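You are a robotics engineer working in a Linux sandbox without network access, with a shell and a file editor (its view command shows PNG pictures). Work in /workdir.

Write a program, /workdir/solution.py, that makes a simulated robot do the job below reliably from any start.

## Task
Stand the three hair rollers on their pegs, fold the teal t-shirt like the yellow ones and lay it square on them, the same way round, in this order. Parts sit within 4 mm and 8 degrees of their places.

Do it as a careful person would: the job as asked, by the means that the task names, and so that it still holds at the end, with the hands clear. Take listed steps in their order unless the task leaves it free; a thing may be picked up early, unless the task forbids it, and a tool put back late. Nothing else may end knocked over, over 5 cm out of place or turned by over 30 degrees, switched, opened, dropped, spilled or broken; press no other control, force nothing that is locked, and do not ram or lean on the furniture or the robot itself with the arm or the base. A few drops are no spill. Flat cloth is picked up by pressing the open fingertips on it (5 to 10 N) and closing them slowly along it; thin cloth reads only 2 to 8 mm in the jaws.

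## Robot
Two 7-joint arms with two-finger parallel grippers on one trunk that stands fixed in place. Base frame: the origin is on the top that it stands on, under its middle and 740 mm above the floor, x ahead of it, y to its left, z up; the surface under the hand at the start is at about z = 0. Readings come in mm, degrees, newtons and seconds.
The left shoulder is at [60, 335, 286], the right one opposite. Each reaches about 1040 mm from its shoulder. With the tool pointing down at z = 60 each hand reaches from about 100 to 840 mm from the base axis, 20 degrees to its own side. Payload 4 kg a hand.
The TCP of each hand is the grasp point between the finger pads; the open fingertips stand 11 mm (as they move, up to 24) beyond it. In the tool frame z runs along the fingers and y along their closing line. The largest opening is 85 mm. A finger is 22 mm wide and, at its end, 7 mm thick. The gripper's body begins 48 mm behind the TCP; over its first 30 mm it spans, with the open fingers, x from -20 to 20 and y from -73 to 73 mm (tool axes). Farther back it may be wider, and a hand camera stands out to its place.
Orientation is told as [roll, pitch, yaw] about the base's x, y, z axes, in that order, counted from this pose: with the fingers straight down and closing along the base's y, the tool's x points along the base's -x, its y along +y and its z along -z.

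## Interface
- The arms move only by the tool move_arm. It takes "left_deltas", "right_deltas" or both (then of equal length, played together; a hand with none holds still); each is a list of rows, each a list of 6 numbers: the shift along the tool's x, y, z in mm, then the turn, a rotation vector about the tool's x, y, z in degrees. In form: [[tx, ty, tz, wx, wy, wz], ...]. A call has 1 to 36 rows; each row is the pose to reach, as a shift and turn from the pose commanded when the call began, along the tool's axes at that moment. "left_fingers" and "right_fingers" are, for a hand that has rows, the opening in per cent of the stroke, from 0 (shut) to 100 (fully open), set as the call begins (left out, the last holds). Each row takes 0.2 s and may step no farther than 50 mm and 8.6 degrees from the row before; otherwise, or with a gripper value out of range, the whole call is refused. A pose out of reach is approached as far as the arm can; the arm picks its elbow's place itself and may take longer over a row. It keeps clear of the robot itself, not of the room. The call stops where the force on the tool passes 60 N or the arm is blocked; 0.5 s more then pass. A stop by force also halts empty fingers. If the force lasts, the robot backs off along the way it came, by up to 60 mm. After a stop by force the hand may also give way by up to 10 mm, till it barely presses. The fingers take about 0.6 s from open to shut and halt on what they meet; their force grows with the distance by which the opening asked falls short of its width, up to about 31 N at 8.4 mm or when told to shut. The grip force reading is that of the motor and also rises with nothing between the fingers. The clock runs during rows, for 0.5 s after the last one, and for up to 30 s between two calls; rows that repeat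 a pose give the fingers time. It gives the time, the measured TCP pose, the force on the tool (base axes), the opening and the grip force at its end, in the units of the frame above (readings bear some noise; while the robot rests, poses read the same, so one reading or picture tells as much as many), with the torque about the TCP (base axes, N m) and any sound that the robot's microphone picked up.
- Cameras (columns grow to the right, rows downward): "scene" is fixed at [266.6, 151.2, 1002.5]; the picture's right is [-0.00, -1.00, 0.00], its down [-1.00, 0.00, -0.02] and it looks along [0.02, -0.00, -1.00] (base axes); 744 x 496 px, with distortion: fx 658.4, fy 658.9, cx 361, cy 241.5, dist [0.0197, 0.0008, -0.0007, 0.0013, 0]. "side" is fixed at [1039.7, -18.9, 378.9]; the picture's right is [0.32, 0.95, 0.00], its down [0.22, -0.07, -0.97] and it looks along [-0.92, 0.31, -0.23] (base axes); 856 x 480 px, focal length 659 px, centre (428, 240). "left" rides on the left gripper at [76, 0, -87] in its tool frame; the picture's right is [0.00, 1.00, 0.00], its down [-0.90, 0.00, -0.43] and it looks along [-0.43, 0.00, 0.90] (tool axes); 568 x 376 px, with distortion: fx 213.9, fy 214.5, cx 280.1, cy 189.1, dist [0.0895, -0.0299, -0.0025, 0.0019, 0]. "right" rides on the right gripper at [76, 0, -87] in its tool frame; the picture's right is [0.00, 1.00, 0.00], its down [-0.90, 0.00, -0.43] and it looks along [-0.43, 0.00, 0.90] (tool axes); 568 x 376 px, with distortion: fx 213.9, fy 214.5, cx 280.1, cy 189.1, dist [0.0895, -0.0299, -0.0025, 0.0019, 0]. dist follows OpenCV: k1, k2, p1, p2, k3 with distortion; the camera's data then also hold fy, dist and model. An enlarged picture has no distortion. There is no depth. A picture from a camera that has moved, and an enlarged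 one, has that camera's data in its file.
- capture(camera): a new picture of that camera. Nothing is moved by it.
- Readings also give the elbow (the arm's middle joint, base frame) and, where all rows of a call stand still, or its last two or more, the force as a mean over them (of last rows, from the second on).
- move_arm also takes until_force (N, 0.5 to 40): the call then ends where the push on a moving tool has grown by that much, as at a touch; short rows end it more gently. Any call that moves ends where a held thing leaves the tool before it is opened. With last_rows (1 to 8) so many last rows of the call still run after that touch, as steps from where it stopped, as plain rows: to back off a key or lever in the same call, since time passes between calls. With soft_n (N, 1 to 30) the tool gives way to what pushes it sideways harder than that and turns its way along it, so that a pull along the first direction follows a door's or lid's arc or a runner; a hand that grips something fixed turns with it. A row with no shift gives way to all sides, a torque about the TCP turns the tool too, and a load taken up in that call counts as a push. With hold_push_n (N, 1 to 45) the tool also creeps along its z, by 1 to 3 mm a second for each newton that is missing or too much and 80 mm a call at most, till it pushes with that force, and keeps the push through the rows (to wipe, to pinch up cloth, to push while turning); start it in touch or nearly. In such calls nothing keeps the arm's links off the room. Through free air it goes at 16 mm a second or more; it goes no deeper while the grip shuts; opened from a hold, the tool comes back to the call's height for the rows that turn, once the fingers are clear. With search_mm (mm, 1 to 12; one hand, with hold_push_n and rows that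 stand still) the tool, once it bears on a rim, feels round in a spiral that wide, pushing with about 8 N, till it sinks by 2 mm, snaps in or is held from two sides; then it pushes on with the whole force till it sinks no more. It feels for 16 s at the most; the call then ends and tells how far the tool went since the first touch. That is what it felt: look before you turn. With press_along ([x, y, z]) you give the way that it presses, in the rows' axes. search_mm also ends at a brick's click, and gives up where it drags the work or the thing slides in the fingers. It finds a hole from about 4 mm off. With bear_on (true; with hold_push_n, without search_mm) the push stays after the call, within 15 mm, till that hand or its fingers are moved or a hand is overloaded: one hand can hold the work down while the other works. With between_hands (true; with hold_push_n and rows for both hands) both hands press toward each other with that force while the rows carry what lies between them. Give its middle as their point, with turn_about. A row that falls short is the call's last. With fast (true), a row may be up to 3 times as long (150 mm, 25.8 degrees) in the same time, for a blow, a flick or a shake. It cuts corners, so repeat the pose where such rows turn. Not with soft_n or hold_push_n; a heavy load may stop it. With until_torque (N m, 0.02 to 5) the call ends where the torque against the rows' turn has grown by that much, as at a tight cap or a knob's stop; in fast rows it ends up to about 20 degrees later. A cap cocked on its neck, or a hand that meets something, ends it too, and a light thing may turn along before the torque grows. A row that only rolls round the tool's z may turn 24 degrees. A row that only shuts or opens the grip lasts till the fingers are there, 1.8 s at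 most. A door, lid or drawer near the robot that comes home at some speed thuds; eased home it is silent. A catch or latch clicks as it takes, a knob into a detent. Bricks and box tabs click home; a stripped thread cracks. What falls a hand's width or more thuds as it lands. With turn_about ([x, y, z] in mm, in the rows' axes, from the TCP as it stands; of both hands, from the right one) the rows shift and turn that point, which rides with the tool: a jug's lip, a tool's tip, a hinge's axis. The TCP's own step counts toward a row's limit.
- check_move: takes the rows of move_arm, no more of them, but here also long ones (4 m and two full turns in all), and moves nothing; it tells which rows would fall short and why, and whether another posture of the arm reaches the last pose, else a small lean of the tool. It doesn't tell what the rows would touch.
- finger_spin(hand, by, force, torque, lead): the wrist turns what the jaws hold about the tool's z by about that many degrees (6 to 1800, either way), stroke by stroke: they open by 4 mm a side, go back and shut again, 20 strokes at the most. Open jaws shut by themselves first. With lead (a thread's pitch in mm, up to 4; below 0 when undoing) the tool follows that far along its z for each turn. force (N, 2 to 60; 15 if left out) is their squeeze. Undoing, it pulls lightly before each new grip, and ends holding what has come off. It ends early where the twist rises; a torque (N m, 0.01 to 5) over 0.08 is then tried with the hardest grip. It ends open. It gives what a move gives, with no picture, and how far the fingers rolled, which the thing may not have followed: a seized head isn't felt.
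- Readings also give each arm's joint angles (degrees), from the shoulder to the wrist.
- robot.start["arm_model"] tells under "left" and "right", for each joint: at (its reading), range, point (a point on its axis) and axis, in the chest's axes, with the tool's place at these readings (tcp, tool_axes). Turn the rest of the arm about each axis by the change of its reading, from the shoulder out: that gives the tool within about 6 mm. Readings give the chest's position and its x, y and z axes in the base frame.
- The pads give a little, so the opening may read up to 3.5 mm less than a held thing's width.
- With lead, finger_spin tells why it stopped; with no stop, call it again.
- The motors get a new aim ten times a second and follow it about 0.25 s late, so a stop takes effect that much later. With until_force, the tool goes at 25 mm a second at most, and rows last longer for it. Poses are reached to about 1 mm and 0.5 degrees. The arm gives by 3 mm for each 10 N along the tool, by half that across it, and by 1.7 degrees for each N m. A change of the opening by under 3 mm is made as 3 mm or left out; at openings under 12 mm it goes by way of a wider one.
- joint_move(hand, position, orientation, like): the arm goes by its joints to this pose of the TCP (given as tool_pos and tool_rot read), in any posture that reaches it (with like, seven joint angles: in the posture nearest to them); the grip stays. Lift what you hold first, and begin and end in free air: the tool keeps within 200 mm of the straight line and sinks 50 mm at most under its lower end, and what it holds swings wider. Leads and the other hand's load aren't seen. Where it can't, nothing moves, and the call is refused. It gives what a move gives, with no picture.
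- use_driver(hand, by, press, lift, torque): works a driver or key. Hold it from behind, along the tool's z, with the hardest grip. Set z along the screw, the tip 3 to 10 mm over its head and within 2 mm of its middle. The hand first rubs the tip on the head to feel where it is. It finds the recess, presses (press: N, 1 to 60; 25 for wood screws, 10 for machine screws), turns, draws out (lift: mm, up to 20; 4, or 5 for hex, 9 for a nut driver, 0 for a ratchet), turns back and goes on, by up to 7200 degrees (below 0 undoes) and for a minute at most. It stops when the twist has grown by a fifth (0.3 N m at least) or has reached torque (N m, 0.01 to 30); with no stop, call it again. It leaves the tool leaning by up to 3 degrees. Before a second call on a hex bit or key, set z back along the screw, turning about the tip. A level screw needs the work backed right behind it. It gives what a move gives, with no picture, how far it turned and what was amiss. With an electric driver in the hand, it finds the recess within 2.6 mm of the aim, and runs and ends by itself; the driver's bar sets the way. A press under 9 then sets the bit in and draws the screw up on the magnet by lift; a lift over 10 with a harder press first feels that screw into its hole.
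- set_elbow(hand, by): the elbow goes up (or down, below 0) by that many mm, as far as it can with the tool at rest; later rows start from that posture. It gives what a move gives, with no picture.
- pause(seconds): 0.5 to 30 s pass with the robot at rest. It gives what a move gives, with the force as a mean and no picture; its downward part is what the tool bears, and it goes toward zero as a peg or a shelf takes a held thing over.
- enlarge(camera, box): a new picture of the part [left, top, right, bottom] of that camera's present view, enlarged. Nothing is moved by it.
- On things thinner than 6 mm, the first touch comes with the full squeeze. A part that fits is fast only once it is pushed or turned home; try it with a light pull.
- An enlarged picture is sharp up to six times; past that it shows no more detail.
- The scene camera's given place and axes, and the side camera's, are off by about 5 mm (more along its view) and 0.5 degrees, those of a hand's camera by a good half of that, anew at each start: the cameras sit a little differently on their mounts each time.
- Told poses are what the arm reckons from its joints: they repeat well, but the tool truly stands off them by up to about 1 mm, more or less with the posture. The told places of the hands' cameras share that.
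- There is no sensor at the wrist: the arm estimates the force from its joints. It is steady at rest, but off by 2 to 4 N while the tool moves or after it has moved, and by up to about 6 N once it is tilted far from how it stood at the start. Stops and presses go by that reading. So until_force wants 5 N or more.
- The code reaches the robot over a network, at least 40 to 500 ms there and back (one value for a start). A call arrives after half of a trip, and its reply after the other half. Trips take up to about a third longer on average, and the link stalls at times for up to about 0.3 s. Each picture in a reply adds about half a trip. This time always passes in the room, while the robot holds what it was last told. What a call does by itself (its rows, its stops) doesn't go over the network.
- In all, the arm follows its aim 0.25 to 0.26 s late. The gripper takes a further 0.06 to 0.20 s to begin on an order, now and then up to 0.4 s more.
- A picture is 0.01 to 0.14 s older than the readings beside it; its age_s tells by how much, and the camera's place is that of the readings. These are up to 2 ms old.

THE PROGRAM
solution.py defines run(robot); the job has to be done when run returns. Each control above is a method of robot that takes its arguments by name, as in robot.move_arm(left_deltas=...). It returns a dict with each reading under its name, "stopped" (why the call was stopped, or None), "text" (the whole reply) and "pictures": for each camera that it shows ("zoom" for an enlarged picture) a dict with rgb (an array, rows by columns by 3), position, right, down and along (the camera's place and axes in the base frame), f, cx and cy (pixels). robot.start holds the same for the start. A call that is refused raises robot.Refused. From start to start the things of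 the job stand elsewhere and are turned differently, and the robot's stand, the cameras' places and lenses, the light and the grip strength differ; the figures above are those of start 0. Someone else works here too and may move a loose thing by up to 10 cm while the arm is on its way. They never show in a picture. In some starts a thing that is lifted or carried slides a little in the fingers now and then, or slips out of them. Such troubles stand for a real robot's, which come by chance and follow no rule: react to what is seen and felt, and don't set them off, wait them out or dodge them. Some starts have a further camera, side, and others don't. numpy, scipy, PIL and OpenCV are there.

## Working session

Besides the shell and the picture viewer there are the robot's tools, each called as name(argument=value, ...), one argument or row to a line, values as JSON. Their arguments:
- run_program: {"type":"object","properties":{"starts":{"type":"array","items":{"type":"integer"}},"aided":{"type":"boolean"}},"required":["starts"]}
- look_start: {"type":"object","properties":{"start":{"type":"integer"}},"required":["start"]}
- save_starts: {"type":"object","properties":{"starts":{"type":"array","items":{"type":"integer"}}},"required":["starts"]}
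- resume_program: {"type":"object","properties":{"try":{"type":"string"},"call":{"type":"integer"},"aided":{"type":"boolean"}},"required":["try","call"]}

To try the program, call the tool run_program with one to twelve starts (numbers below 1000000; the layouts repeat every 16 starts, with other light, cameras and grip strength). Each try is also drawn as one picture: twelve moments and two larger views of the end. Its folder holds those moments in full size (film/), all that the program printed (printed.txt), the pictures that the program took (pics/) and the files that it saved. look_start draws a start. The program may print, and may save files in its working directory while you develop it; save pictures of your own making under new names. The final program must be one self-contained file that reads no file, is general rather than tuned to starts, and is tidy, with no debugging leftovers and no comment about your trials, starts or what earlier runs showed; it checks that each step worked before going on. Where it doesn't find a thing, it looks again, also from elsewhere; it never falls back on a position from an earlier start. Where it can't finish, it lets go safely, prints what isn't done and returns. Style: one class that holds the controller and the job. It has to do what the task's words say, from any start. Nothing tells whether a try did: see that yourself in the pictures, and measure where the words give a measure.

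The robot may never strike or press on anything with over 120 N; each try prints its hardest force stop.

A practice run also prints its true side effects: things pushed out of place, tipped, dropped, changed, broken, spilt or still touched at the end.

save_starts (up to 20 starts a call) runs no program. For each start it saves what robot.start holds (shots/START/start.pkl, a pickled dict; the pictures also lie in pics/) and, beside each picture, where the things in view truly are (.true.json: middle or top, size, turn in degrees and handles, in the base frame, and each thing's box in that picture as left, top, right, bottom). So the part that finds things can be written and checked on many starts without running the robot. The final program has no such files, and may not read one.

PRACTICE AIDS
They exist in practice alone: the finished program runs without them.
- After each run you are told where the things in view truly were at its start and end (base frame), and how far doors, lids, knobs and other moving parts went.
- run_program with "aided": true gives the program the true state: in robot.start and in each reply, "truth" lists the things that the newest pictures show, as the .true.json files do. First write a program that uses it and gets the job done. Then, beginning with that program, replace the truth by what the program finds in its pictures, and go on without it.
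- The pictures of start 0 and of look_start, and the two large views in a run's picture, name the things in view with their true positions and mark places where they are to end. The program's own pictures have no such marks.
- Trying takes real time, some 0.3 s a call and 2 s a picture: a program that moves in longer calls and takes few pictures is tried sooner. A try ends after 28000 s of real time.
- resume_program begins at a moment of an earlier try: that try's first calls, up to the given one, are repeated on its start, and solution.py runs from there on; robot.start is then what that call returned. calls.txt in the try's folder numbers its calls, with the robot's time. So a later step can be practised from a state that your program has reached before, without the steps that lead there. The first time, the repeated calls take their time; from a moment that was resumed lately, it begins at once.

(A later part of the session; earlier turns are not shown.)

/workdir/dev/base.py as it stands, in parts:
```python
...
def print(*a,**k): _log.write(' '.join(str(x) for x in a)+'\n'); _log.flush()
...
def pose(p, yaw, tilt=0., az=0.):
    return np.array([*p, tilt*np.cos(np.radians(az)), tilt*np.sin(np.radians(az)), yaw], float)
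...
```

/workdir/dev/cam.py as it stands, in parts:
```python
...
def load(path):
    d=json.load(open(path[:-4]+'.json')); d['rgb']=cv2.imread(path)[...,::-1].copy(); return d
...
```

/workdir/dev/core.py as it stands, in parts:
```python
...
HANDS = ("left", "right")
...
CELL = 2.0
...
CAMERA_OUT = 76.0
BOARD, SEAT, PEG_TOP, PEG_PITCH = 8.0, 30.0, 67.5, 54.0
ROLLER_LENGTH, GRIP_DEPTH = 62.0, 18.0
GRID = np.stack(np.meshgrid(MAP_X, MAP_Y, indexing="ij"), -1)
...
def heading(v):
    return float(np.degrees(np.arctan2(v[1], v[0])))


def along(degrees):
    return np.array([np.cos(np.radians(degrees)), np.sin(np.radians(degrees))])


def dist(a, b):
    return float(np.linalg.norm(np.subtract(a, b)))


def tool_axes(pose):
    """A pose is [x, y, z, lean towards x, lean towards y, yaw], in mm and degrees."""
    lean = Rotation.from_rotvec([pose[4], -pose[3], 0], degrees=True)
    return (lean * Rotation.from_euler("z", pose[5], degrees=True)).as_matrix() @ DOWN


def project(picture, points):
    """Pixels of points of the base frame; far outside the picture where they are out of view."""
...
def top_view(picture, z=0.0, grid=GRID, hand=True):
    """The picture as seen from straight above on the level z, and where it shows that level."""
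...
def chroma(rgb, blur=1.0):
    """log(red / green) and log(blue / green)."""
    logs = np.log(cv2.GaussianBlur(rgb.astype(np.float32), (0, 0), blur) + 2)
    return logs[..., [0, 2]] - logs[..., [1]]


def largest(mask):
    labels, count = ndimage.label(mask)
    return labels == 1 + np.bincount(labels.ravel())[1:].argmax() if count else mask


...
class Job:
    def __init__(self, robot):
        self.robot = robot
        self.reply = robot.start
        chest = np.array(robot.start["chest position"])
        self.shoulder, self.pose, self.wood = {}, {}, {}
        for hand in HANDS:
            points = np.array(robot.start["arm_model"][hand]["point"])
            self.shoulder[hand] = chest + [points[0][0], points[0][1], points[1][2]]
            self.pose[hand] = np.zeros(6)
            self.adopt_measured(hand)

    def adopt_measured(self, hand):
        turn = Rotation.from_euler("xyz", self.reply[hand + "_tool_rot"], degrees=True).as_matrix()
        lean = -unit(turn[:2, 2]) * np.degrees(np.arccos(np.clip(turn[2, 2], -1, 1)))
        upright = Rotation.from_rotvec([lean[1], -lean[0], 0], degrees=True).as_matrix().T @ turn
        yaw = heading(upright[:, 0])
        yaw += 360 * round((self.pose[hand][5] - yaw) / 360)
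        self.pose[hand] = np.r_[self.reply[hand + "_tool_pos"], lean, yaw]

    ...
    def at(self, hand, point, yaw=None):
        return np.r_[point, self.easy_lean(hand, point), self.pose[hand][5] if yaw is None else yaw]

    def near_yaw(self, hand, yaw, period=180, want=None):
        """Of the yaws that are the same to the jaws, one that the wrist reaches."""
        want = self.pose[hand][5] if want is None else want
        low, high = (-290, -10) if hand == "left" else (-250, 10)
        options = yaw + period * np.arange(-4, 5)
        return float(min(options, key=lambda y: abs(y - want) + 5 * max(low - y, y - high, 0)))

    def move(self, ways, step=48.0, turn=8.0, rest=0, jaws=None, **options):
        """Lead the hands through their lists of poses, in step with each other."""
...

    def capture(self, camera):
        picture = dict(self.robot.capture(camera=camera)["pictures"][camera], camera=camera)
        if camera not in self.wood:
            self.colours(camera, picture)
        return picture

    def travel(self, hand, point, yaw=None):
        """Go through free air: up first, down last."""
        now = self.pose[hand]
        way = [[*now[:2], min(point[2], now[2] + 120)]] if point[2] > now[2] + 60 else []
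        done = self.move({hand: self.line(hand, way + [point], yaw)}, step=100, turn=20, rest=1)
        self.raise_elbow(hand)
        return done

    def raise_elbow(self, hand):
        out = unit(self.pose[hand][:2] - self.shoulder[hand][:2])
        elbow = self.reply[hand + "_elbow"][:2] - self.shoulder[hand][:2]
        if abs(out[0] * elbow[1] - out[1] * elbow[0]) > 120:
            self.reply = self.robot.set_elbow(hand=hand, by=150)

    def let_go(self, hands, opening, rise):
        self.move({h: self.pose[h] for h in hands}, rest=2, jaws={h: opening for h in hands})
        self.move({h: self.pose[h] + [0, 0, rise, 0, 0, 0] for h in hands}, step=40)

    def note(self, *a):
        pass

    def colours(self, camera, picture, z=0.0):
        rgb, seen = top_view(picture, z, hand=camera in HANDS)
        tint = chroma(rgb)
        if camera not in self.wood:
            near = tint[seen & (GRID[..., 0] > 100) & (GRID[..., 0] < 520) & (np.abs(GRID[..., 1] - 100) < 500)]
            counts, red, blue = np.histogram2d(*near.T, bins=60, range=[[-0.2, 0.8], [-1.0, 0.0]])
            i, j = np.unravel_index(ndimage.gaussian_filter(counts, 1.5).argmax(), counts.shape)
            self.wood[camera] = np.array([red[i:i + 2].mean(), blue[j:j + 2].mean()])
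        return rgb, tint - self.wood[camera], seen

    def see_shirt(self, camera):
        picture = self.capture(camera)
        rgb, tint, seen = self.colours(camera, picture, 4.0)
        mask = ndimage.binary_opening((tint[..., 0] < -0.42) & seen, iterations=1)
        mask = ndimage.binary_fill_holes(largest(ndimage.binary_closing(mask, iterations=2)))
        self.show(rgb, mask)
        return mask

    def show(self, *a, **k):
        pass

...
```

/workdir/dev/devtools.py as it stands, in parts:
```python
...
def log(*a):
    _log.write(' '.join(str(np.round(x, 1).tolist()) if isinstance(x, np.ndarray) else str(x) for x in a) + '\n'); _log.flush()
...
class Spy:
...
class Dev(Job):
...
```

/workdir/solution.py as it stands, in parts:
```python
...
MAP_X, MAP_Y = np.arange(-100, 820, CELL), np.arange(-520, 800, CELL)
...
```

View /tmp/a.png

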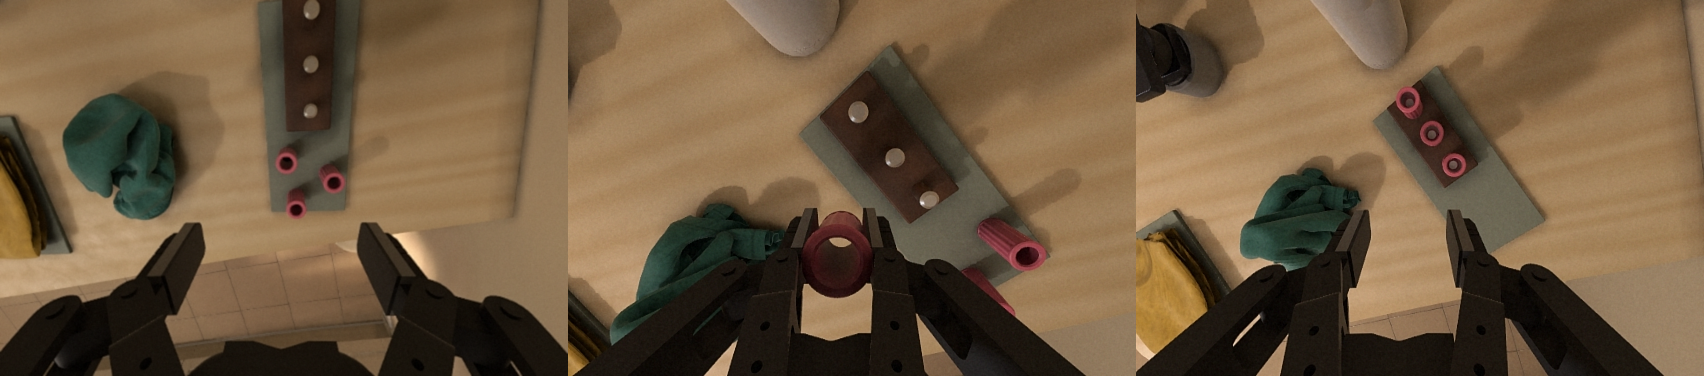

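```bash
cd /workdir; cat > dev/rollers.py <<'EOF'

    # ---- hair rollers

    def circles(self, picture, middle, z, peg=False):
        """The rollers' bores, or the pegs' tops, that lie on the level z round about middle."""
        steps = np.arange(-260.0, 260.0)
        grid = middle + np.stack(np.meshgrid(steps, steps, indexing="ij"), -1)
        rgb, seen = top_view(picture, z, grid, hand=False)
        rgb = cv2.GaussianBlur(rgb.astype(np.float32), (0, 0), 0.8)
        level = np.log(rgb[..., 1] + 6) if peg else np.log(np.maximum(rgb[..., 0] - rgb[..., 1], 0) + 6)
        inside, outside = (7.0, 11.5) if peg else (12.5, 7.5)

        def ring(image, radius):
            return np.array([cv2.warpAffine(image, np.c_[np.eye(2), radius * along(a)], image.shape,
                                            flags=cv2.INTER_LINEAR | cv2.WARP_INVERSE_MAP) for a in range(0, 360, 24)])
        edges = np.sort(ring(level, inside) - ring(level, outside), 0)
        score = edges[2] + edges.mean(0)
        if not peg:
            score += 0.5 * (ring(level, 13.5) - ring(level, 17.5)).mean(0)
        pink = np.median(ring(chroma(rgb, 0.5)[..., 0].copy(), inside), 0) - self.wood[picture["camera"]][0] > 0.3
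        good = (edges[2] > (0.3 if peg else 0.1)) & (pink != peg) & ndimage.minimum_filter(seen, 21, mode="constant")
        found = []
        for i, j in np.argwhere(good & (score == ndimage.maximum_filter(score, 21))):
            near = np.s_[i - 4:i + 5, j - 4:j + 5]
            weight = np.maximum(score[near] - 0.75 * score[i, j], 1e-9)
            found.append(np.tensordot(weight, grid[near], 2) / weight.sum())
        return found

    def facing(self, hand, point):
        """The yaw with which the hand's camera looks outwards over the point."""
        return self.near_yaw(hand, heading(point - self.shoulder[hand][:2]) - 30, 360, -30)

    def look_down(self, hand, point, height, turn=0.0):
        """A picture with the hand's camera right over the point."""
        yaw = self.facing(hand, point) + turn
        self.travel(hand, [*(point + CAMERA_OUT * along(yaw)), height], yaw)
        return self.capture(hand)

    def see_stand(self, picture, near):
        """The stand's three places as (xy, has a roller), or nothing; and the bare pegs in view."""
        pegs = self.circles(picture, near, PEG_TOP, peg=True)
        sites = [(p, False) for p in pegs] + [(p, True) for p in self.circles(picture, near, SEAT + ROLLER_LENGTH)]

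        def misfit(three):
            a, b, c = (site[0] for site in three)
            return abs(dist(a, c) - 2 * PEG_PITCH) + 2 * dist((a + c) / 2, b)
        stand = min(itertools.permutations(sites, 3), key=misfit, default=())
        self.note("stand", stand, stand and misfit(stand))
        return list(stand) if stand and misfit(stand) < 12 else [], [p for p in pegs if dist(p, near) < 160]

    def find_stand(self):
        """Look at the stand from above: where it was last, then at each dark brown block in view."""
        def hints():
            if self.stand:
                yield self.stand[1][0]
            for picture in self.views():
                yield from self.blobs(self.mask(picture, "brown", SEAT), 3000, 20000)[:2]
        for hint in hints():
            for _ in range(2):
                hand = self.nearer_hand(hint)
                picture = self.look_down(hand, hint, 270)
                stand, pegs = self.see_stand(picture, hint)
                if stand:
                    self.stand = stand
                    return hand, picture
                if not pegs:
                    break
                hint = np.mean(pegs, 0)
        raise RuntimeError("the roller stand was not found")

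    def loose_pink(self, picture):
        """Pink blobs, less the rollers that are on the stand."""
        pink = self.mask(picture, "pink", 35.0)
        eye = np.asarray(picture["position"])
        for place, taken in self.stand:
            for z in np.arange(SEAT, SEAT + ROLLER_LENGTH + 1, 15.5) if taken else ():
                spot = eye[:2] + (place - eye[:2]) * (eye[2] - 35) / (eye[2] - z)
                pink &= np.linalg.norm(GRID - spot, axis=-1) > 28
        return self.blobs(pink, 350, 9000)

    def standing_rollers(self, picture, near):
        seated = [project(picture, [[*p, SEAT + ROLLER_LENGTH]]) for p, taken in self.stand if taken]
        return [p for p in self.circles(picture, near, BOARD + ROLLER_LENGTH)
                if all(dist(project(picture, [[*p, BOARD + ROLLER_LENGTH]]), q) > 14 for q in seated)]

    def calibrate(self, hand, roller):
        """The roller seems to move as the hand turns round it, by as much as the camera sits off its told place."""
        first = tool_axes(self.pose[hand])[:2, :2]
        again = self.standing_rollers(self.look_down(hand, roller, 165, -130), roller)
        shift = min((p - roller for p in again), key=np.linalg.norm, default=None)
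        if shift is not None and np.linalg.norm(shift) < 22:
            self.camera_shift[hand] = np.r_[np.linalg.solve(first - tool_axes(self.pose[hand])[:2, :2], shift), 0]
            self.note("camera", self.camera_shift[hand])

    def upright(self, point, yaw, lean):
        """A pose that leans about the jaws' closing line only, towards the side of the hand's camera."""
        return np.r_[point, -lean * along(yaw), yaw]

    def inward_lean(self, hand, point, yaw):
        """The least such lean with which the elbow bends far enough for a point close to the shoulder."""
        rel = np.asarray(point, float) - self.shoulder[hand]
        leans = np.radians(np.arange(0, 41))
        span = np.linalg.norm(rel + 310 * np.c_[np.outer(np.sin(leans), along(yaw)), np.cos(leans)], axis=1)
        return float(np.argmax(np.r_[span[:-1] > 260, True]))

    def take_roller(self, hand, roller, peg):
        """Grip the standing roller near this place; gives the lean that it is held with, or None."""
        for attempt in range(4):
            loose = self.standing_rollers(self.look_down(hand, roller, 165), roller)
            self.note("loose", loose)
            if not loose:
                return None
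            before, roller = roller, min(loose, key=lambda p: dist(p, roller))
            if dist(before, roller) < 25:
                if hand in self.camera_shift or attempt > 1:
                    break
                self.calibrate(hand, roller)
        others = [p for p in loose if p is not roller] + [p for p, _ in self.stand]
        yaw, grip = self.facing(hand, roller), BOARD + GRIP_HEIGHT

        def crowding(turn):
            pads = [roller + side * 36 * along(yaw + turn + 90) for side in (-1, 1)]
            return abs(turn) / 20 + sum(max(48 - dist(p, q), 0) for p in others for q in pads)
        yaw += min(range(-90, 21, 10), key=crowding)
        lean = max(self.inward_lean(hand, [*peg, SEAT + GRIP_HEIGHT], self.facing(hand, peg)),
                   self.inward_lean(hand, [*roller, grip], yaw))
        self.move({hand: [self.upright([*roller, z], yaw, lean) for z in (135, 100)]}, step=70, turn=16, rest=1, jaws={hand: 50})
        if self.move({hand: self.upright([*roller, grip], yaw, lean)}, step=16, rest=1):
            self.move({hand: self.pose[hand]}, rest=3, jaws={hand: 21})
            if 24 < self.reply[hand + "_grip_width"] < 34 and self.move({hand: self.pose[hand] + [0, 0, 110, 0, 0, 0]}, step=40):
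                return lean
        self.let_go([hand], 50, 90)
        return None

    def seat_roller(self, hand, peg, lean):
        """Carry the held roller to the bare peg, look at that once more, and push the roller down over it."""
        for _ in range(3):
            yaw = self.facing(hand, peg)
            if not self.move({hand: self.at(hand, [*(peg + CAMERA_OUT * along(yaw)), 175], yaw)}, step=40, rest=1):
                break
            pegs = self.circles(self.capture(hand), peg, PEG_TOP, peg=True)
            self.note("pegs", pegs)
            before, peg = peg, min(pegs, key=lambda p: dist(p, peg), default=peg)
            if dist(before, peg) < 25:
                break
        over = [self.upright([*peg, GRIP_HEIGHT + z], yaw, lean) for z in (118, 82)]
        if self.reply[hand + "_grip_width"] > 24 and self.move({hand: over}, step=30, rest=1):
            self.move({hand: self.upright([*peg, GRIP_HEIGHT + SEAT - 4], yaw, lean)}, step=10, until_force=7)
            self.note("depth", self.reply[hand + "_tool_pos"][2] - GRIP_HEIGHT)
            if self.reply[hand + "_tool_pos"][2] - GRIP_HEIGHT > PEG_TOP - 18:
                self.move({hand: self.pose[hand]}, rest=2, hold_push_n=10, search_mm=7,
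                          press_along=[float(v) for v in -tool_axes(self.pose[hand])[2]])
                self.adopt_measured(hand)
                self.note("depth after search", self.reply[hand + "_tool_pos"][2] - GRIP_HEIGHT)
        self.let_go([hand], 46, 80)

    def do_rollers(self):
        for _ in range(12):
            hand, picture = self.find_stand()
            bare = [p for p, taken in self.stand if not taken]
            if not bare:
                return
            peg = min(bare, key=lambda p: dist(p, self.shoulder[hand][:2]))
            hints = self.standing_rollers(picture, peg) or next(
                filter(None, map(self.loose_pink, itertools.chain([picture], self.views()))), None)
            if not hints:
                raise RuntimeError("a hair roller was not found")
            lean = self.take_roller(hand, min(hints, key=lambda p: dist(p, peg)), peg)
            if lean is not None:
                self.seat_roller(hand, peg, lean)
        raise RuntimeError("not all hair rollers are on their pegs")
EOF
python3 - <<'EOF'
s=open('/workdir/dev/core.py').read()
s=s.replace("BOARD, SEAT, PEG_TOP, PEG_PITCH = 8.0, 30.0, 67.5, 54.0","BOARD, SEAT, PEG_TOP, PEG_PITCH = 8.0, 28.0, 67.5, 54.0")
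s=s.replace("ROLLER_LENGTH, GRIP_DEPTH = 62.0, 18.0","ROLLER_LENGTH, GRIP_HEIGHT = 62.0, 44.0")
s=s.replace("self.shoulder, self.pose, self.wood = {}, {}, {}","self.shoulder, self.pose, self.wood, self.camera_shift = {}, {}, {}, {}\n        self.stand = []")
a=s.index("    def capture(self"); b=s.index("    def travel(")
s=s[:a]+'''    def capture(self, camera):
        picture = dict(self.robot.capture(camera=camera)["pictures"][camera], camera=camera)
        if camera in self.camera_shift:
            picture["position"] = picture["position"] + tool_axes(self.pose[camera]) @ self.camera_shift[camera]
        if camera not in self.wood:
            rgb, seen = top_view(picture, hand=camera in HANDS)
            tint = chroma(rgb)[seen & (np.abs(GRID[..., 0] - 300) < 220) & (np.abs(GRID[..., 1] - 100) < 550)]
            counts, red, blue = np.histogram2d(*tint.T, bins=60, range=[[-0.2, 0.8], [-1.0, 0.0]])
            i, j = np.unravel_index(ndimage.gaussian_filter(counts, 1.5).argmax(), counts.shape)
            self.wood[camera] = np.array([red[i:i + 2].mean(), blue[j:j + 2].mean()])
        return picture

    def mask(self, picture, colour, z=0.0):
        """Where the picture shows this colour, on the map of the level z. Colours count from that of the table."""
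        rgb, seen = top_view(picture, z, hand=picture["camera"] in HANDS)
        red, blue = np.moveaxis(chroma(rgb) - self.wood[picture["camera"]], -1, 0)
        light = rgb[..., 1] / np.median(rgb[..., 1][seen & (np.hypot(red, blue) < 0.08)])
        mask = {"teal": red < -0.42,
                "pink": (red > 0.35) & (blue > 0.35),
                "yellow": (blue < -0.3) & (red > -0.1),
                "brown": (red > 0.12) & (blue > -0.15) & (blue < 0.4) & (light < 0.5),
                "table": (np.abs(red) < 0.15) & (np.abs(blue) < 0.13)}[colour]
        return ndimage.binary_closing(ndimage.binary_opening(mask & seen), iterations=2)

    def blobs(self, mask, least, most):
        """The middles of the blobs with an area between these bounds, the largest first."""
        labels, count = ndimage.label(mask)
        areas = np.bincount(labels.ravel(), minlength=count + 1)[1:] * CELL ** 2
        return [GRID[labels == k + 1].mean(0) for k in np.argsort(-areas) if least < areas[k] < most]

    def views(self):
        """Pictures of the table from one place after another."""
        yield self.capture("scene")
        for x, y, yaw in ((430, 300, -180), (430, -200, -180), (400, 120, -120), (280, -200, -180), (280, 220, -180)):
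            hand = self.nearer_hand([x, y])
            self.travel(hand, [x, y, 420], yaw)
            yield self.capture(hand)

    def nearer_hand(self, point):
        return min(HANDS, key=lambda hand: dist(point, self.shoulder[hand][:2]))

'''+s[b:]
a=s.index("    def colours(self"); b=s.index("    def show(")
s=s[:a]+'''    def see_shirt(self, camera):
        picture = self.capture(camera)
        mask = ndimage.binary_fill_holes(largest(self.mask(picture, "teal", 4.0)))
        self.show(top_view(picture, 4.0)[0], mask)
        return mask

'''+s[b:]
open('/workdir/dev/core.py','w').write(s)
EOF
cat > /tmp/x.py <<'EOF'

def run(robot):
    j = Dev(Spy(robot))
    try: j.do_rollers()
    except RuntimeError as e: print(e)
EOF
cat dev/core.py dev/rollers.py dev/devtools.py /tmp/x.py > solution.py
cat > /tmp/t.py <<'EOF'
import sys,glob,pickle,time; sys.path.insert(0,'/workdir/dev'); sys.path.insert(0,'/workdir')
import os; os.chdir('/tmp')
from solution import *
for s in range(16):
  class R:
    start=pickle.load(open(f'/workdir/shots/{s}/start.pkl','rb'))
    def capture(camera): return R.start
  j=Job(R); p=j.capture('scene')
  print(s,np.round(j.wood['scene'],2),*[np.round(j.blobs(j.mask(p,c,z),a,b)).astype(int).tolist() for c,z,a,b in (('brown',28,3000,20000),('pink',35,350,9000),('yellow',49,9000,90000))])
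EOF
python3 /tmp/t.py
```

```text
0 [ 0.19 -0.38] [[281, 365]] [[430, 441], [486, 394], [414, 364]] [[343, -199]]
1 [ 0.22 -0.36] [[259, 389]] [[403, 441], [375, 368], [450, 387]] [[397, -257]]
2 [ 0.21 -0.38] [[243, 371]] [[375, 460], [436, 421], [368, 383]] [[414, -260]]
3 [ 0.14 -0.28] [[302, 418]] [[453, 469], [423, 395], [501, 413]] [[341, -210]]
4 [ 0.16 -0.32] [[263, 439]] [[409, 489], [378, 416], [455, 433]] [[354, -143]]
5 [ 0.17 -0.32] [[247, 433]] [[415, 456], [449, 391], [372, 393]] [[321, -182]]
6 [ 0.21 -0.34] [[259, 430]] [[404, 507], [460, 460], [388, 430]] []
7 [ 0.19 -0.34] [[287, 373]] [[493, 388], [443, 439], [420, 365]] []
8 [ 0.21 -0.39] [[245, -151]] [[98, -203], [126, -130], [54, -149]] [[193, 564]]
9 [ 0.24 -0.39] [[242, 379]] [[381, 475], [441, 433], [372, 396]] []
10 [ 0.26 -0.36] [[297, 405]] [[449, 466], [499, 413], [424, 391]] [[347, -275]]
11 [ 0.21 -0.32] [[240, 380]] [[386, 445], [370, 369]] []
12 [ 0.19 -0.32] [[244, 407]] [[381, 497], [443, 458], [373, 421]] [[265, -205]]
13 [ 0.21 -0.34] [[291, 393]] [[446, 467], [499, 418], [428, 393]] [[341, -259]]
14 [ 0.22 -0.36] [[246, 386]] [[403, 446], [451, 391], [375, 373]] [[319, -146]]
15 [ 0.19 -0.32] [[290, 412]] [[439, 445], [403, 376], [480, 385]] [[341, -207]]
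```

run_program(
  starts=[98,100,101,104,105,107,108,110],
  aided=true,
)

```text
start 98: the program ran to its end; ended at 78 s after 55 calls; force stops 0; side effects: none; picture: runs/012_start98/film.png
truly, at the start (base frame, mm): roller stand middle [238.0, 374.0, 39.0], turned 110.0 degrees; hair roller middle [366.0, 383.0, 39.0], turned 110.0 degrees; hair roller middle [373.0, 461.0, 39.0], turned 110.0 degrees; hair roller middle [433.0, 421.0, 39.0], turned 110.0 degrees; teal t-shirt middle [318.0, 93.0, 36.0], its own corners (two of the hem, then the upper outer ends) [[391.0, 89.0, 3.0], [306.0, 72.0, 20.0], [303.0, 194.0, 1.0], [372.0, 16.0, 1.0]], the middle of its top edge [225.0, 141.0, 3.0], 16% lying open; roller board middle [305.0, 398.0, 4.0], turned 110.0 degrees; folded yellow t-shirt middle [380.0, -248.0, 39.0], turned 102.0 degrees; folded yellow t-shirt middle [370.0, -261.0, 18.0], turned 100.0 degrees; linen board middle [376.0, -252.0, 4.0], turned 101.0 degrees
truly, at the end (base frame, mm): roller stand middle [238.0, 374.0, 39.0], turned 110.0 degrees; hair roller middle [186.0, 356.0, 59.0], turned 122.0 degrees; hair roller middle [238.0, 374.0, 59.0], turned 101.0 degrees; hair roller middle [288.0, 392.0, 59.0], turned 111.0 degrees; teal t-shirt middle [318.0, 93.0, 36.0], its own corners (two of the hem, then the upper outer ends) [[391.0, 89.0, 3.0], [306.0, 72.0, 20.0], [303.0, 194.0, 1.0], [372.0, 16.0, 1.0]], the middle of its top edge [225.0, 141.0, 3.0], 16% lying open; roller board middle [305.0, 398.0, 4.0], turned 110.0 degrees; folded yellow t-shirt middle [380.0, -248.0, 39.0], turned 102.0 degrees; folded yellow t-shirt middle [370.0, -261.0, 18.0], turned 100.0 degrees; linen board middle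 [376.0, -252.0, 4.0], turned 101.0 degrees

start 100: the program ran to its end; ended at 92 s after 61 calls; force stops 0; side effects: none; picture: runs/012_start100/film.png
truly, at the start (base frame, mm): roller stand middle [258.0, 442.0, 39.0], turned 93.0 degrees; hair roller middle [383.0, 413.0, 39.0], turned 93.0 degrees; hair roller middle [413.0, 486.0, 39.0], turned 93.0 degrees; hair roller middle [458.0, 430.0, 39.0], turned 93.0 degrees; teal t-shirt middle [335.0, 81.0, 35.0], its own corners (two of the hem, then the upper outer ends) [[360.0, 21.0, 1.0], [313.0, 72.0, 1.0], [347.0, 187.0, 2.0], [375.0, 105.0, 1.0]], the middle of its top edge [356.0, 96.0, 78.0], 17% lying open; folded yellow t-shirt middle [370.0, -210.0, 39.0], turned 107.0 degrees; roller board middle [330.0, 446.0, 4.0], turned 93.0 degrees; folded yellow t-shirt middle [361.0, -223.0, 18.0], turned 105.0 degrees; linen board middle [366.0, -214.0, 4.0], turned 106.0 degrees
truly, at the end (base frame, mm): roller stand middle [258.0, 442.0, 39.0], turned 93.0 degrees; hair roller middle [204.0, 439.0, 59.0], turned 95.0 degrees; hair roller middle [312.0, 444.0, 59.0], turned 94.0 degrees; hair roller middle [257.0, 442.0, 59.0], turned 108.0 degrees; teal t-shirt middle [335.0, 81.0, 35.0], its own corners (two of the hem, then the upper outer ends) [[360.0, 21.0, 1.0], [313.0, 72.0, 1.0], [347.0, 187.0, 2.0], [375.0, 105.0, 1.0]], the middle of its top edge [356.0, 96.0, 78.0], 17% lying open; roller board middle [329.0, 446.0, 4.0], turned 93.0 degrees; folded yellow t-shirt middle [370.0, -210.0, 39.0], turned 107.0 degrees; folded yellow t-shirt middle [361.0, -223.0, 18.0], turned 105.0 degrees; linen board middle [366.0, -214.0, 4.0], turned 106.0 degrees

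start 101: the program ran to its end; ended at 94 s after 51 calls; force stops 0; side effects: none; picture: runs/012_start101/film.png
truly, at the start (base frame, mm): roller stand middle [241.0, 437.0, 39.0], turned 80.0 degrees; hair roller middle [357.0, 382.0, 39.0], turned 80.0 degrees; hair roller middle [402.0, 446.0, 39.0], turned 80.0 degrees; hair roller middle [434.0, 382.0, 39.0], turned 80.0 degrees; teal t-shirt middle [309.0, 119.0, 35.0], its own corners (two of the hem, then the upper outer ends) [[284.0, 179.0, 1.0], [331.0, 128.0, 1.0], [297.0, 13.0, 2.0], [269.0, 94.0, 1.0]], the middle of its top edge [288.0, 104.0, 78.0], 17% lying open; roller board middle [312.0, 425.0, 4.0], turned 80.0 degrees; folded yellow t-shirt middle [323.0, -187.0, 39.0], turned 82.0 degrees; folded yellow t-shirt middle [314.0, -183.0, 18.0], turned 80.0 degrees; linen board middle [318.0, -189.0, 4.0], turned 81.0 degrees
truly, at the end (base frame, mm): roller stand middle [247.0, 436.0, 39.0], turned 80.0 degrees; hair roller middle [193.0, 444.0, 59.0], turned 110.0 degrees; hair roller middle [247.0, 435.0, 59.0], turned 108.0 degrees; hair roller middle [299.0, 426.0, 59.0], turned 97.0 degrees; teal t-shirt middle [309.0, 119.0, 35.0], its own corners (two of the hem, then the upper outer ends) [[284.0, 179.0, 1.0], [331.0, 128.0, 1.0], [297.0, 13.0, 2.0], [269.0, 94.0, 1.0]], the middle of its top edge [288.0, 104.0, 78.0], 17% lying open; roller board middle [316.0, 426.0, 4.0], turned 80.0 degrees; folded yellow t-shirt middle [323.0, -187.0, 39.0], turned 82.0 degrees; folded yellow t-shirt middle [314.0, -183.0, 18.0], turned 80.0 degrees; linen board middle [318.0, -189.0, 4.0], turned 81.0 degrees

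start 104: the program ran to its end; ended at 105 s after 100 calls; force stops 0; side effects: none; picture: runs/012_start104/film.png
truly, at the start (base frame, mm): roller stand middle [241.0, -157.0, 39.0], turned -86.0 degrees; hair roller middle [115.0, -130.0, 39.0], turned -86.0 degrees; hair roller middle [87.0, -203.0, 39.0], turned -86.0 degrees; hair roller middle [40.0, -148.0, 39.0], turned -86.0 degrees; teal t-shirt middle [174.0, 143.0, 36.0], its own corners (two of the hem, then the upper outer ends) [[247.0, 139.0, 3.0], [162.0, 122.0, 20.0], [158.0, 244.0, 1.0], [228.0, 66.0, 1.0]], the middle of its top edge [81.0, 191.0, 3.0], 17% lying open; roller board middle [169.0, -162.0, 4.0], turned -86.0 degrees
truly, at the end (base frame, mm): roller stand middle [241.0, -157.0, 39.0], turned -86.0 degrees; hair roller middle [187.0, -161.0, 59.0], turned -97.0 degrees; hair roller middle [301.0, -4.0, 14.0], turned -109.0 degrees; hair roller middle [40.0, -148.0, 39.0], turned -86.0 degrees; teal t-shirt middle [174.0, 143.0, 36.0], its own corners (two of the hem, then the upper outer ends) [[247.0, 139.0, 3.0], [162.0, 122.0, 20.0], [158.0, 244.0, 1.0], [228.0, 66.0, 1.0]], the middle of its top edge [81.0, 191.0, 3.0], 17% lying open; roller board middle [169.0, -162.0, 4.0], turned -86.0 degrees
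not all hair rollers are on their pegs

start 105: the program ran to its end; ended at 96 s after 52 calls; force stops 0; side effects: none; picture: runs/012_start105/film.png
truly, at the start (base frame, mm): roller stand middle [239.0, 382.0, 39.0], turned 108.0 degrees; hair roller middle [368.0, 387.0, 39.0], turned 108.0 degrees; hair roller middle [377.0, 465.0, 39.0], turned 108.0 degrees; hair roller middle [436.0, 424.0, 39.0], turned 108.0 degrees; teal t-shirt middle [326.0, 107.0, 36.0], its own corners (two of the hem, then the upper outer ends) [[253.0, 111.0, 3.0], [338.0, 128.0, 20.0], [342.0, 6.0, 1.0], [272.0, 184.0, 1.0]], the middle of its top edge [419.0, 59.0, 3.0], 17% lying open; roller board middle [307.0, 404.0, 4.0], turned 108.0 degrees; folded yellow t-shirt middle [333.0, -184.0, 39.0], turned 112.0 degrees; folded yellow t-shirt middle [325.0, -195.0, 18.0], turned 109.0 degrees; linen board middle [329.0, -189.0, 4.0], turned 111.0 degrees
truly, at the end (base frame, mm): roller stand middle [239.0, 382.0, 39.0], turned 108.0 degrees; hair roller middle [188.0, 365.0, 59.0], turned 122.0 degrees; hair roller middle [239.0, 382.0, 59.0], turned 101.0 degrees; hair roller middle [290.0, 399.0, 59.0], turned 111.0 degrees; teal t-shirt middle [326.0, 107.0, 36.0], its own corners (two of the hem, then the upper outer ends) [[253.0, 111.0, 3.0], [338.0, 128.0, 20.0], [342.0, 6.0, 1.0], [272.0, 184.0, 1.0]], the middle of its top edge [419.0, 59.0, 3.0], 17% lying open; roller board middle [307.0, 404.0, 4.0], turned 108.0 degrees; folded yellow t-shirt middle [333.0, -184.0, 39.0], turned 112.0 degrees; folded yellow t-shirt middle [325.0, -195.0, 18.0], turned 109.0 degrees; linen board middle [329.0, -189.0, 4.0], turned 111.0 degrees

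start 107: the program ran to its end; ended at 72 s after 52 calls; force stops 0; side effects: none; picture: runs/012_start107/film.png
truly, at the start (base frame, mm): roller stand middle [240.0, 382.0, 39.0], turned 101.0 degrees; hair roller middle [368.0, 371.0, 39.0], turned 101.0 degrees; hair roller middle [388.0, 447.0, 39.0], turned 101.0 degrees; hair roller middle [441.0, 397.0, 39.0], turned 101.0 degrees; teal t-shirt middle [335.0, 81.0, 35.0], its own corners (two of the hem, then the upper outer ends) [[360.0, 21.0, 1.0], [313.0, 72.0, 1.0], [347.0, 187.0, 2.0], [375.0, 105.0, 1.0]], the middle of its top edge [356.0, 96.0, 78.0], 17% lying open; folded yellow t-shirt middle [327.0, -210.0, 39.0], turned 116.0 degrees; folded yellow t-shirt middle [320.0, -219.0, 18.0], turned 114.0 degrees; linen board middle [324.0, -215.0, 4.0], turned 115.0 degrees; roller board middle [311.0, 396.0, 4.0], turned 101.0 degrees
truly, at the end (base frame, mm): roller stand middle [240.0, 382.0, 39.0], turned 101.0 degrees; hair roller middle [187.0, 373.0, 59.0], turned 132.0 degrees; hair roller middle [240.0, 382.0, 59.0], turned 96.0 degrees; hair roller middle [293.0, 392.0, 59.0], turned 106.0 degrees; teal t-shirt middle [335.0, 81.0, 35.0], its own corners (two of the hem, then the upper outer ends) [[360.0, 21.0, 1.0], [313.0, 72.0, 1.0], [347.0, 187.0, 2.0], [375.0, 105.0, 1.0]], the middle of its top edge [356.0, 96.0, 78.0], 17% lying open; roller board middle [311.0, 396.0, 4.0], turned 101.0 degrees; folded yellow t-shirt middle [327.0, -210.0, 39.0], turned 116.0 degrees; folded yellow t-shirt middle [320.0, -219.0, 18.0], turned 114.0 degrees; linen board middle [324.0, -215.0, 4.0], turned 115.0 degrees

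start 108: the program ran to its end; ended at 91 s after 53 calls; force stops 0; side effects: none; picture: runs/012_start108/film.png
truly, at the start (base frame, mm): roller stand middle [234.0, 408.0, 39.0], turned 110.0 degrees; hair roller middle [363.0, 417.0, 39.0], turned 110.0 degrees; hair roller middle [370.0, 495.0, 39.0], turned 110.0 degrees; hair roller middle [430.0, 455.0, 39.0], turned 110.0 degrees; teal t-shirt middle [309.0, 119.0, 35.0], its own corners (two of the hem, then the upper outer ends) [[284.0, 179.0, 1.0], [331.0, 128.0, 1.0], [297.0, 13.0, 2.0], [269.0, 94.0, 1.0]], the middle of its top edge [288.0, 104.0, 78.0], 17% lying open; folded yellow t-shirt middle [313.0, -204.0, 39.0], turned 99.0 degrees; roller board middle [302.0, 432.0, 4.0], turned 110.0 degrees; folded yellow t-shirt middle [301.0, -216.0, 18.0], turned 96.0 degrees; linen board middle [308.0, -208.0, 4.0], turned 98.0 degrees
truly, at the end (base frame, mm): roller stand middle [236.0, 403.0, 39.0], turned 109.0 degrees; hair roller middle [185.0, 387.0, 59.0], turned 138.0 degrees; hair roller middle [236.0, 404.0, 59.0], turned 101.0 degrees; hair roller middle [287.0, 420.0, 59.0], turned 100.0 degrees; teal t-shirt middle [309.0, 119.0, 35.0], its own corners (two of the hem, then the upper outer ends) [[284.0, 179.0, 1.0], [331.0, 128.0, 1.0], [297.0, 13.0, 2.0], [269.0, 94.0, 1.0]], the middle of its top edge [288.0, 104.0, 78.0], 17% lying open; roller board middle [300.0, 429.0, 4.0], turned 110.0 degrees; folded yellow t-shirt middle [313.0, -204.0, 39.0], turned 99.0 degrees; folded yellow t-shirt middle [301.0, -216.0, 18.0], turned 96.0 degrees; linen board middle [308.0, -208.0, 4.0], turned 98.0 degrees

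start 110: the program ran to its end; ended at 72 s after 51 calls; force stops 0; side effects: none; picture: runs/012_start110/film.png
truly, at the start (base frame, mm): roller stand middle [236.0, 394.0, 39.0], turned 94.0 degrees; hair roller middle [362.0, 368.0, 39.0], turned 94.0 degrees; hair roller middle [390.0, 441.0, 39.0], turned 94.0 degrees; hair roller middle [437.0, 386.0, 39.0], turned 94.0 degrees; teal t-shirt middle [326.0, 107.0, 36.0], its own corners (two of the hem, then the upper outer ends) [[253.0, 111.0, 3.0], [338.0, 128.0, 20.0], [342.0, 6.0, 1.0], [272.0, 184.0, 1.0]], the middle of its top edge [419.0, 59.0, 3.0], 17% lying open; folded yellow t-shirt middle [330.0, -197.0, 39.0], turned 110.0 degrees; folded yellow t-shirt middle [321.0, -209.0, 18.0], turned 107.0 degrees; roller board middle [308.0, 399.0, 4.0], turned 94.0 degrees; linen board middle [325.0, -201.0, 4.0], turned 108.0 degrees
truly, at the end (base frame, mm): roller stand middle [236.0, 394.0, 39.0], turned 94.0 degrees; hair roller middle [183.0, 390.0, 59.0], turned 135.0 degrees; hair roller middle [236.0, 394.0, 59.0], turned 96.0 degrees; hair roller middle [291.0, 397.0, 59.0], turned 102.0 degrees; teal t-shirt middle [326.0, 107.0, 36.0], its own corners (two of the hem, then the upper outer ends) [[253.0, 111.0, 3.0], [338.0, 128.0, 20.0], [342.0, 6.0, 1.0], [272.0, 184.0, 1.0]], the middle of its top edge [419.0, 59.0, 3.0], 17% lying open; roller board middle [308.0, 399.0, 4.0], turned 94.0 degrees; folded yellow t-shirt middle [330.0, -197.0, 39.0], turned 110.0 degrees; folded yellow t-shirt middle [321.0, -209.0, 18.0], turned 107.0 degrees; linen board middle [325.0, -201.0, 4.0], turned 108.0 degrees
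```

```bash
cd /workdir; for s in 98 100 101 104 105 107 108 110; do echo "== $s" $(grep -hE "^camera|^depth" runs/012_start$s/log.txt | tr '\n' ';'); grep -hE "left the|blocked|short" runs/012_start$s/log.txt | cut -c1-220 | head -4; done; grep -v capture runs/012_start104/log.txt | cut -c1-180 | sed -n '14,42p'
```

```text
== 98 camera [-1.3, 1.3, 0.0];depth 27.9;depth 28.1;depth 26.9;
== 100 camera [-0.4, 2.2, 0.0];depth 27.8;depth 28.1;depth 27.4;
== 101 camera [1.0, 2.1, 0.0];depth 27.7;depth 58.1;depth after search 57.8;depth 25.6;
== 104 camera [-0.8, -2.2, 0.0];depth 28.2;
#9 move n=9 t=10.2 dt=2.1 real=2 R 152,-120,164 F-3,-0,1 w85.2 E-137,-84 J-53,-48,-75,130,-42,76,-175  right hand out of reach, approached as far as the arm can: row 3 (row 3: the arm would meet the robot's body; short b
#38 move n=8 t=51.1 dt=1.9 real=5 R 270,-151,166 F-3,0,2 w29.2 E124,-1 J-103,-52,-97,109,-40,94,-144  right hand out of reach, approached as far as the arm can: row 4 (row 4: the arm would meet the other arm; short by 14
#40 move n=2 t=53.7 dt=0.9 real=2 R 270,-151,197 F-4,-0,2 w45.5 E113,-15 J-102,-48,-95,106,-36,96,-146  right hand out of reach, approached as far as the arm can: row 1 (row 1: the arm would meet the other arm; short by 
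#41 move n=5 t=54.6 dt=0.9 real=1 R 270,-151,196 F-3,-0,2 w45.5 E114,-15 J-102,-49,-95,106,-36,97,-146  right hand out of reach, approached as far as the arm can: row 1 (row 1: the arm would meet the other arm; short by 
== 105 camera [-1.0, 3.3, 0.0];depth 28.1;depth 28.6;depth 27.1;
== 107 camera [1.4, -0.7, 0.0];depth 27.6;depth 28.8;depth 27.6;
== 108 camera [0.9, 1.3, 0.0];depth 27.2;depth 25.2;depth 65.4;depth after search 27.7;
== 110 camera [3.5, 1.1, 0.0];depth 27.9;depth 28.3;depth 28.1;
#16 move n=4 t=18.8 dt=1.6 real=1 R 115,-130,52 F-1,1,1 w50.0 E-27,-75 J-74,-39,-118,141,-55,46,-144 
#17 move n=4 t=20.7 dt=1.9 real=3 R 115,-130,52 F-1,0,1 w29.2 E-27,-75 J-74,-39,-118,141,-55,46,-144 
#18 move n=3 t=22.0 dt=1.3 real=3 R 116,-131,162 F-2,1,0 w29.2 E-91,-169 J-50,-31,-88,132,-34,66,-162 
#19 move n=5 t=23.7 dt=1.7 real=3 R 256,-130,175 F-2,0,-1 w29.2 E-16,-111 J-74,-32,-89,125,-38,62,-151 
pegs [[187.7, -161.6], [242.3, -157.9], [325.8, -42.5]]
#21 move n=6 t=26.0 dt=2.3 real=4 R 187,-162,126 F-2,-0,1 w29.2 E-6,-90 J-78,-35,-96,134,-40,61,-147 
#22 move n=6 t=29.3 dt=3.3 real=6 R 187,-162,72 F-2,0,3 w29.2 E30,-46 J-87,-42,-106,138,-52,54,-137 stopped in row 6 (right hand): the force on the tool changed by as much as was a
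depth 28.2
#23 move n=3 t=30.8 dt=1.5 real=2 R 188,-161,72 F-2,1,2 w46.5 E30,-46 J-87,-42,-106,138,-52,54,-137 
#24 move n=2 t=31.9 dt=1.1 real=1 R 187,-162,152 F-2,0,0 w46.5 E-20,-110 J-73,-33,-90,131,-35,65,-151 
#25 move n=5 t=33.7 dt=1.8 real=2 R 316,-137,269 F-3,-1,2 w46.5 E19,-113 J-82,-31,-86,106,-30,80,-162 
#26 set_ n=0 t=35.1 dt=1.4 real=1 R 316,-137,269 F-2,2,2 w46.5 E29,-171 J-83,-22,-96,106,-22,75,-173  right hand out of reach, approached as far as the arm can: row 1
stand [[[296.4, -154.2], False], [[242.1, -158.0], False], [[186.9, -161.3], True]] 2.76
#29 move n=5 t=38.1 dt=3.0 real=2 R 135,-149,165 F-1,0,1 w46.5 E-96,-163 J-50,-32,-87,130,-29,65,-150 
#30 set_ n=0 t=39.9 dt=1.8 real=2 R 135,-148,165 F-1,1,0 w46.5 E-26,-228 J-56,-18,-106,130,-16,57,-170  right hand out of reach, approached as far as the arm can: row 1
loose [[40.0, -146.4], [87.3, -202.6]]
#32 move n=6 t=42.3 dt=2.4 real=2 R 88,-201,100 F-2,-1,2 w50.5 E152,14 J-107,-57,-102,140,-43,84,-135 
#33 move n=4 t=43.7 dt=1.4 real=2 R 87,-202,52 F-3,-1,0 w50.5 E185,33 J-111,-65,-110,141,-52,80,-129 
#34 move n=4 t=45.6 dt=1.9 real=3 R 88,-202,52 F-3,-1,0 w29.2 E185,33 J-111,-65,-110,141,-52,80,-129 
#35 move n=3 t=47.0 dt=1.4 real=2 R 88,-201,163 F-3,-0,0 w29.2 E101,-18 J-100,-48,-92,137,-32,90,-143 
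#36 move n=7 t=49.2 dt=2.2 real=3 R 317,-140,174 F-2,0,0 w29.2 E41,-20 J-88,-47,-83,119,-48,75,-143 
pegs [[241.2, -158.5], [296.1, -154.8]]
#38 move n=8 t=51.1 dt=1.9 real=5 R 270,-151,166 F-3,0,2 w29.2 E124,-1 J-103,-52,-97,109,-40,94,-144  right hand out of reach, approached as far as the arm can: row 4 (row 4: the a
#39 move n=3 t=52.8 dt=1.7 real=3 R 270,-151,166 F-3,0,2 w45.5 E123,-1 J-103,-52,-96,109,-40,94,-144 
#40 move n=2 t=53.7 dt=0.9 real=2 R 270,-151,197 F-4,-0,2 w45.5 E113,-15 J-102,-48,-95,106,-36,96,-146  right hand out of reach, approached as far as the arm can: row 1 (row 1: the
#41 move n=5 t=54.6 dt=0.9 real=1 R 270,-151,196 F-3,-0,2 w45.5 E114,-15 J-102,-49,-95,106,-36,97,-146  right hand out of reach, approached as far as the arm can: row 1 (row 1: the
#42 set_ n=0 t=55.7 dt=1.1 real=3 R 270,-151,196 F-3,-1,2 w45.5 E114,-25 J-102,-46,-98,106,-35,95,-149  right hand out of reach, approached as far as the arm can: row 1
stand [[[298.1, -153.9], False], [[243.4, -157.5], False], [[188.1, -160.9], True]] 2.91
#44 move n=5 t=57.5 dt=1.8 real=2 R 270,-151,196 F-3,-1,2 w45.5 E114,-25 J-102,-46,-98,106,-35,95,-149  right hand out of reach, approached as far as the arm can: row 1 (row 1: the
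```

```bash
cd /workdir; grep -hE "out of reach" runs/008_start{0,3,5,7,13}/log.txt | cut -c1-420 | head -8; tail -3 runs/012_start98/calls.txt | cut -c1-200; for s in 98 100 101 105 107 108 110; do tail -1 runs/012_start$s/calls.txt | cut -c1-60; done
```

```text
#7 move n=17 t=15.4 dt=4.8 real=43 L 330,50,583 F2,1,-4 w3.2 E21,130 J105,28,127,60,-50,118,-175 R 360,-280,380 F1,-0,0 w85.3 E100,-303 J41,6,37,89,-3,96,-4  left hand out of reach, approached as far as the arm can: row 17 (row 17: joint 6, 7 at its end (1 is at the shoulder); short by 29.0 mm and 10.0 degrees)
#32 move n=7 t=60.5 dt=2.1 real=11 L 511,-18,231 F-3,14,8 w35.6 E296,220 J26,38,-22,68,14,73,-78  left hand out of reach, approached as far as the arm can: row 4 (row 4: the arm would meet the other arm; short by 6.0 mm and 1.0 degrees)
#33 move n=22 t=61.4 dt=0.9 real=6 L 511,-18,230 F-7,16,16 w35.6 E293,223 J26,38,-22,70,14,71,-78  left hand out of reach, approached as far as the arm can: row 1 (row 1: the arm would meet the other arm; short by 12.0 mm and 1.0 degrees)
#35 move n=10 t=64.4 dt=0.7 real=5 L 510,-22,233 F2,0,-0 w0.0 E294,217 J27,38,-21,68,14,73,-78 R 532,-125,122 F1,-1,-1 w3.2 E263,-98 J50,46,49,87,-37,66,55 stopped in row 1 (left hand): the arm was blocked (hand on the other arm); the commanded pose is now the measu left hand out of reach, approached as far as the arm can: row 1 (row 1: the arm would meet the other arm; short by 67.0 mm and 12.0 degrees) right hand o
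#7 move n=16 t=15.7 dt=4.4 real=33 L 291,98,465 F-1,1,0 w3.0 E72,326 J43,2,-1,76,-1,101,-176 R 363,-268,361 F1,-2,-0 w85.1 E98,-299 J48,6,41,92,-3,92,-6  left hand out of reach, approached as far as the arm can: row 13 (row 13: joint 7 at its end (1 is at the shoulder); short by 11.0 mm and 4.0 degrees)
#32 move n=7 t=68.9 dt=2.2 real=10 L 506,-19,224 F-4,8,5 w36.1 E278,187 J34,38,-6,67,4,74,-62  left hand out of reach, approached as far as the arm can: row 4 (row 4: the arm would meet the other arm; short by 7.0 mm and 0.0 degrees)
#33 move n=21 t=69.9 dt=1.0 real=6 L 506,-19,223 F-3,8,6 w36.1 E277,190 J34,38,-7,68,4,73,-62  left hand out of reach, approached as far as the arm can: row 1 (row 1: the arm would meet the other arm; short by 12.0 mm and 1.0 degrees)
#35 move n=10 t=73.1 dt=0.8 real=5 L 506,-20,224 F-2,2,2 w0.0 E278,187 J34,38,-7,67,4,74,-62 R 532,-113,130 F2,-1,-0 w2.7 E254,-100 J51,45,48,87,-36,64,55 stopped in row 1 (left hand): the arm was blocked (hand on the other arm); the commanded pose is now the measu left hand out of reach, approached as far as the arm can: row 1 (row 1: the arm would meet the other arm; short by 62.0 mm and 9.0 degrees) right hand out
53 76.0 s move_arm
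54 78.0 s move_arm
55 78.1 s capture
55 78.1 s capture
61 92.1 s capture
51 93.8 s capture
52 95.2 s capture
52 71.7 s capture
53 91.3 s capture
51 71.5 s capture
```

```bash
cd /workdir; cat > /tmp/t.py <<'EOF'
import sys,glob,pickle,time; sys.path.insert(0,'/workdir/dev'); sys.path.insert(0,'/workdir')
import os; os.chdir('/tmp')
from solution import *
ims=[]
for s in range(16):
  class R:
    start=pickle.load(open(f'/workdir/shots/{s}/start.pkl','rb'))
    def capture(camera): return R.start
  j=Job(R); p=j.capture('scene'); rgb,seen=top_view(p,0,hand=False)
  g=np.log(cv2.GaussianBlur(rgb.astype(np.float32),(0,0),0.8)+3); d=np.linalg.norm(g[2:]-g[:-2],axis=-1); ok=seen[2:]&seen[:-2]
  sc=np.array([np.percentile(r[o],35) if o.sum()>100 else 0 for r,o in zip(d,ok)]); sc[MAP_X[1:-1]<400]=0
  print(s,MAP_X[1+sc.argmax()],round(sc.max(),2),end=' | ')
  im=rgb[::-1,::-1,::-1].copy(); im=np.clip(im*(140/np.percentile(im[...,1],85)),0,255).astype(np.uint8)
  ims.append(cv2.resize(im,None,fx=.7,fy=.7,interpolation=cv2.INTER_AREA))
cv2.imwrite('/tmp/a.png',np.vstack([np.hstack(ims[i:i+4]) for i in range(0,16,4)]))
EOF
python3 /tmp/t.py
```

```text
0 550.0 0.08 | 1 646.0 0.31 | 2 648.0 0.33 | 3 558.0 0.37 | 4 550.0 0.11 | 5 658.0 0.13 | 6 558.0 0.23 | 7 756.0 0.06 | 8 764.0 0.04 | 9 556.0 0.06 | 10 554.0 0.38 | 11 620.0 0.23 | 12 562.0 0.06 | 13 554.0 0.06 | 14 564.0 0.06 | 15 550.0 0.1 | 
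```

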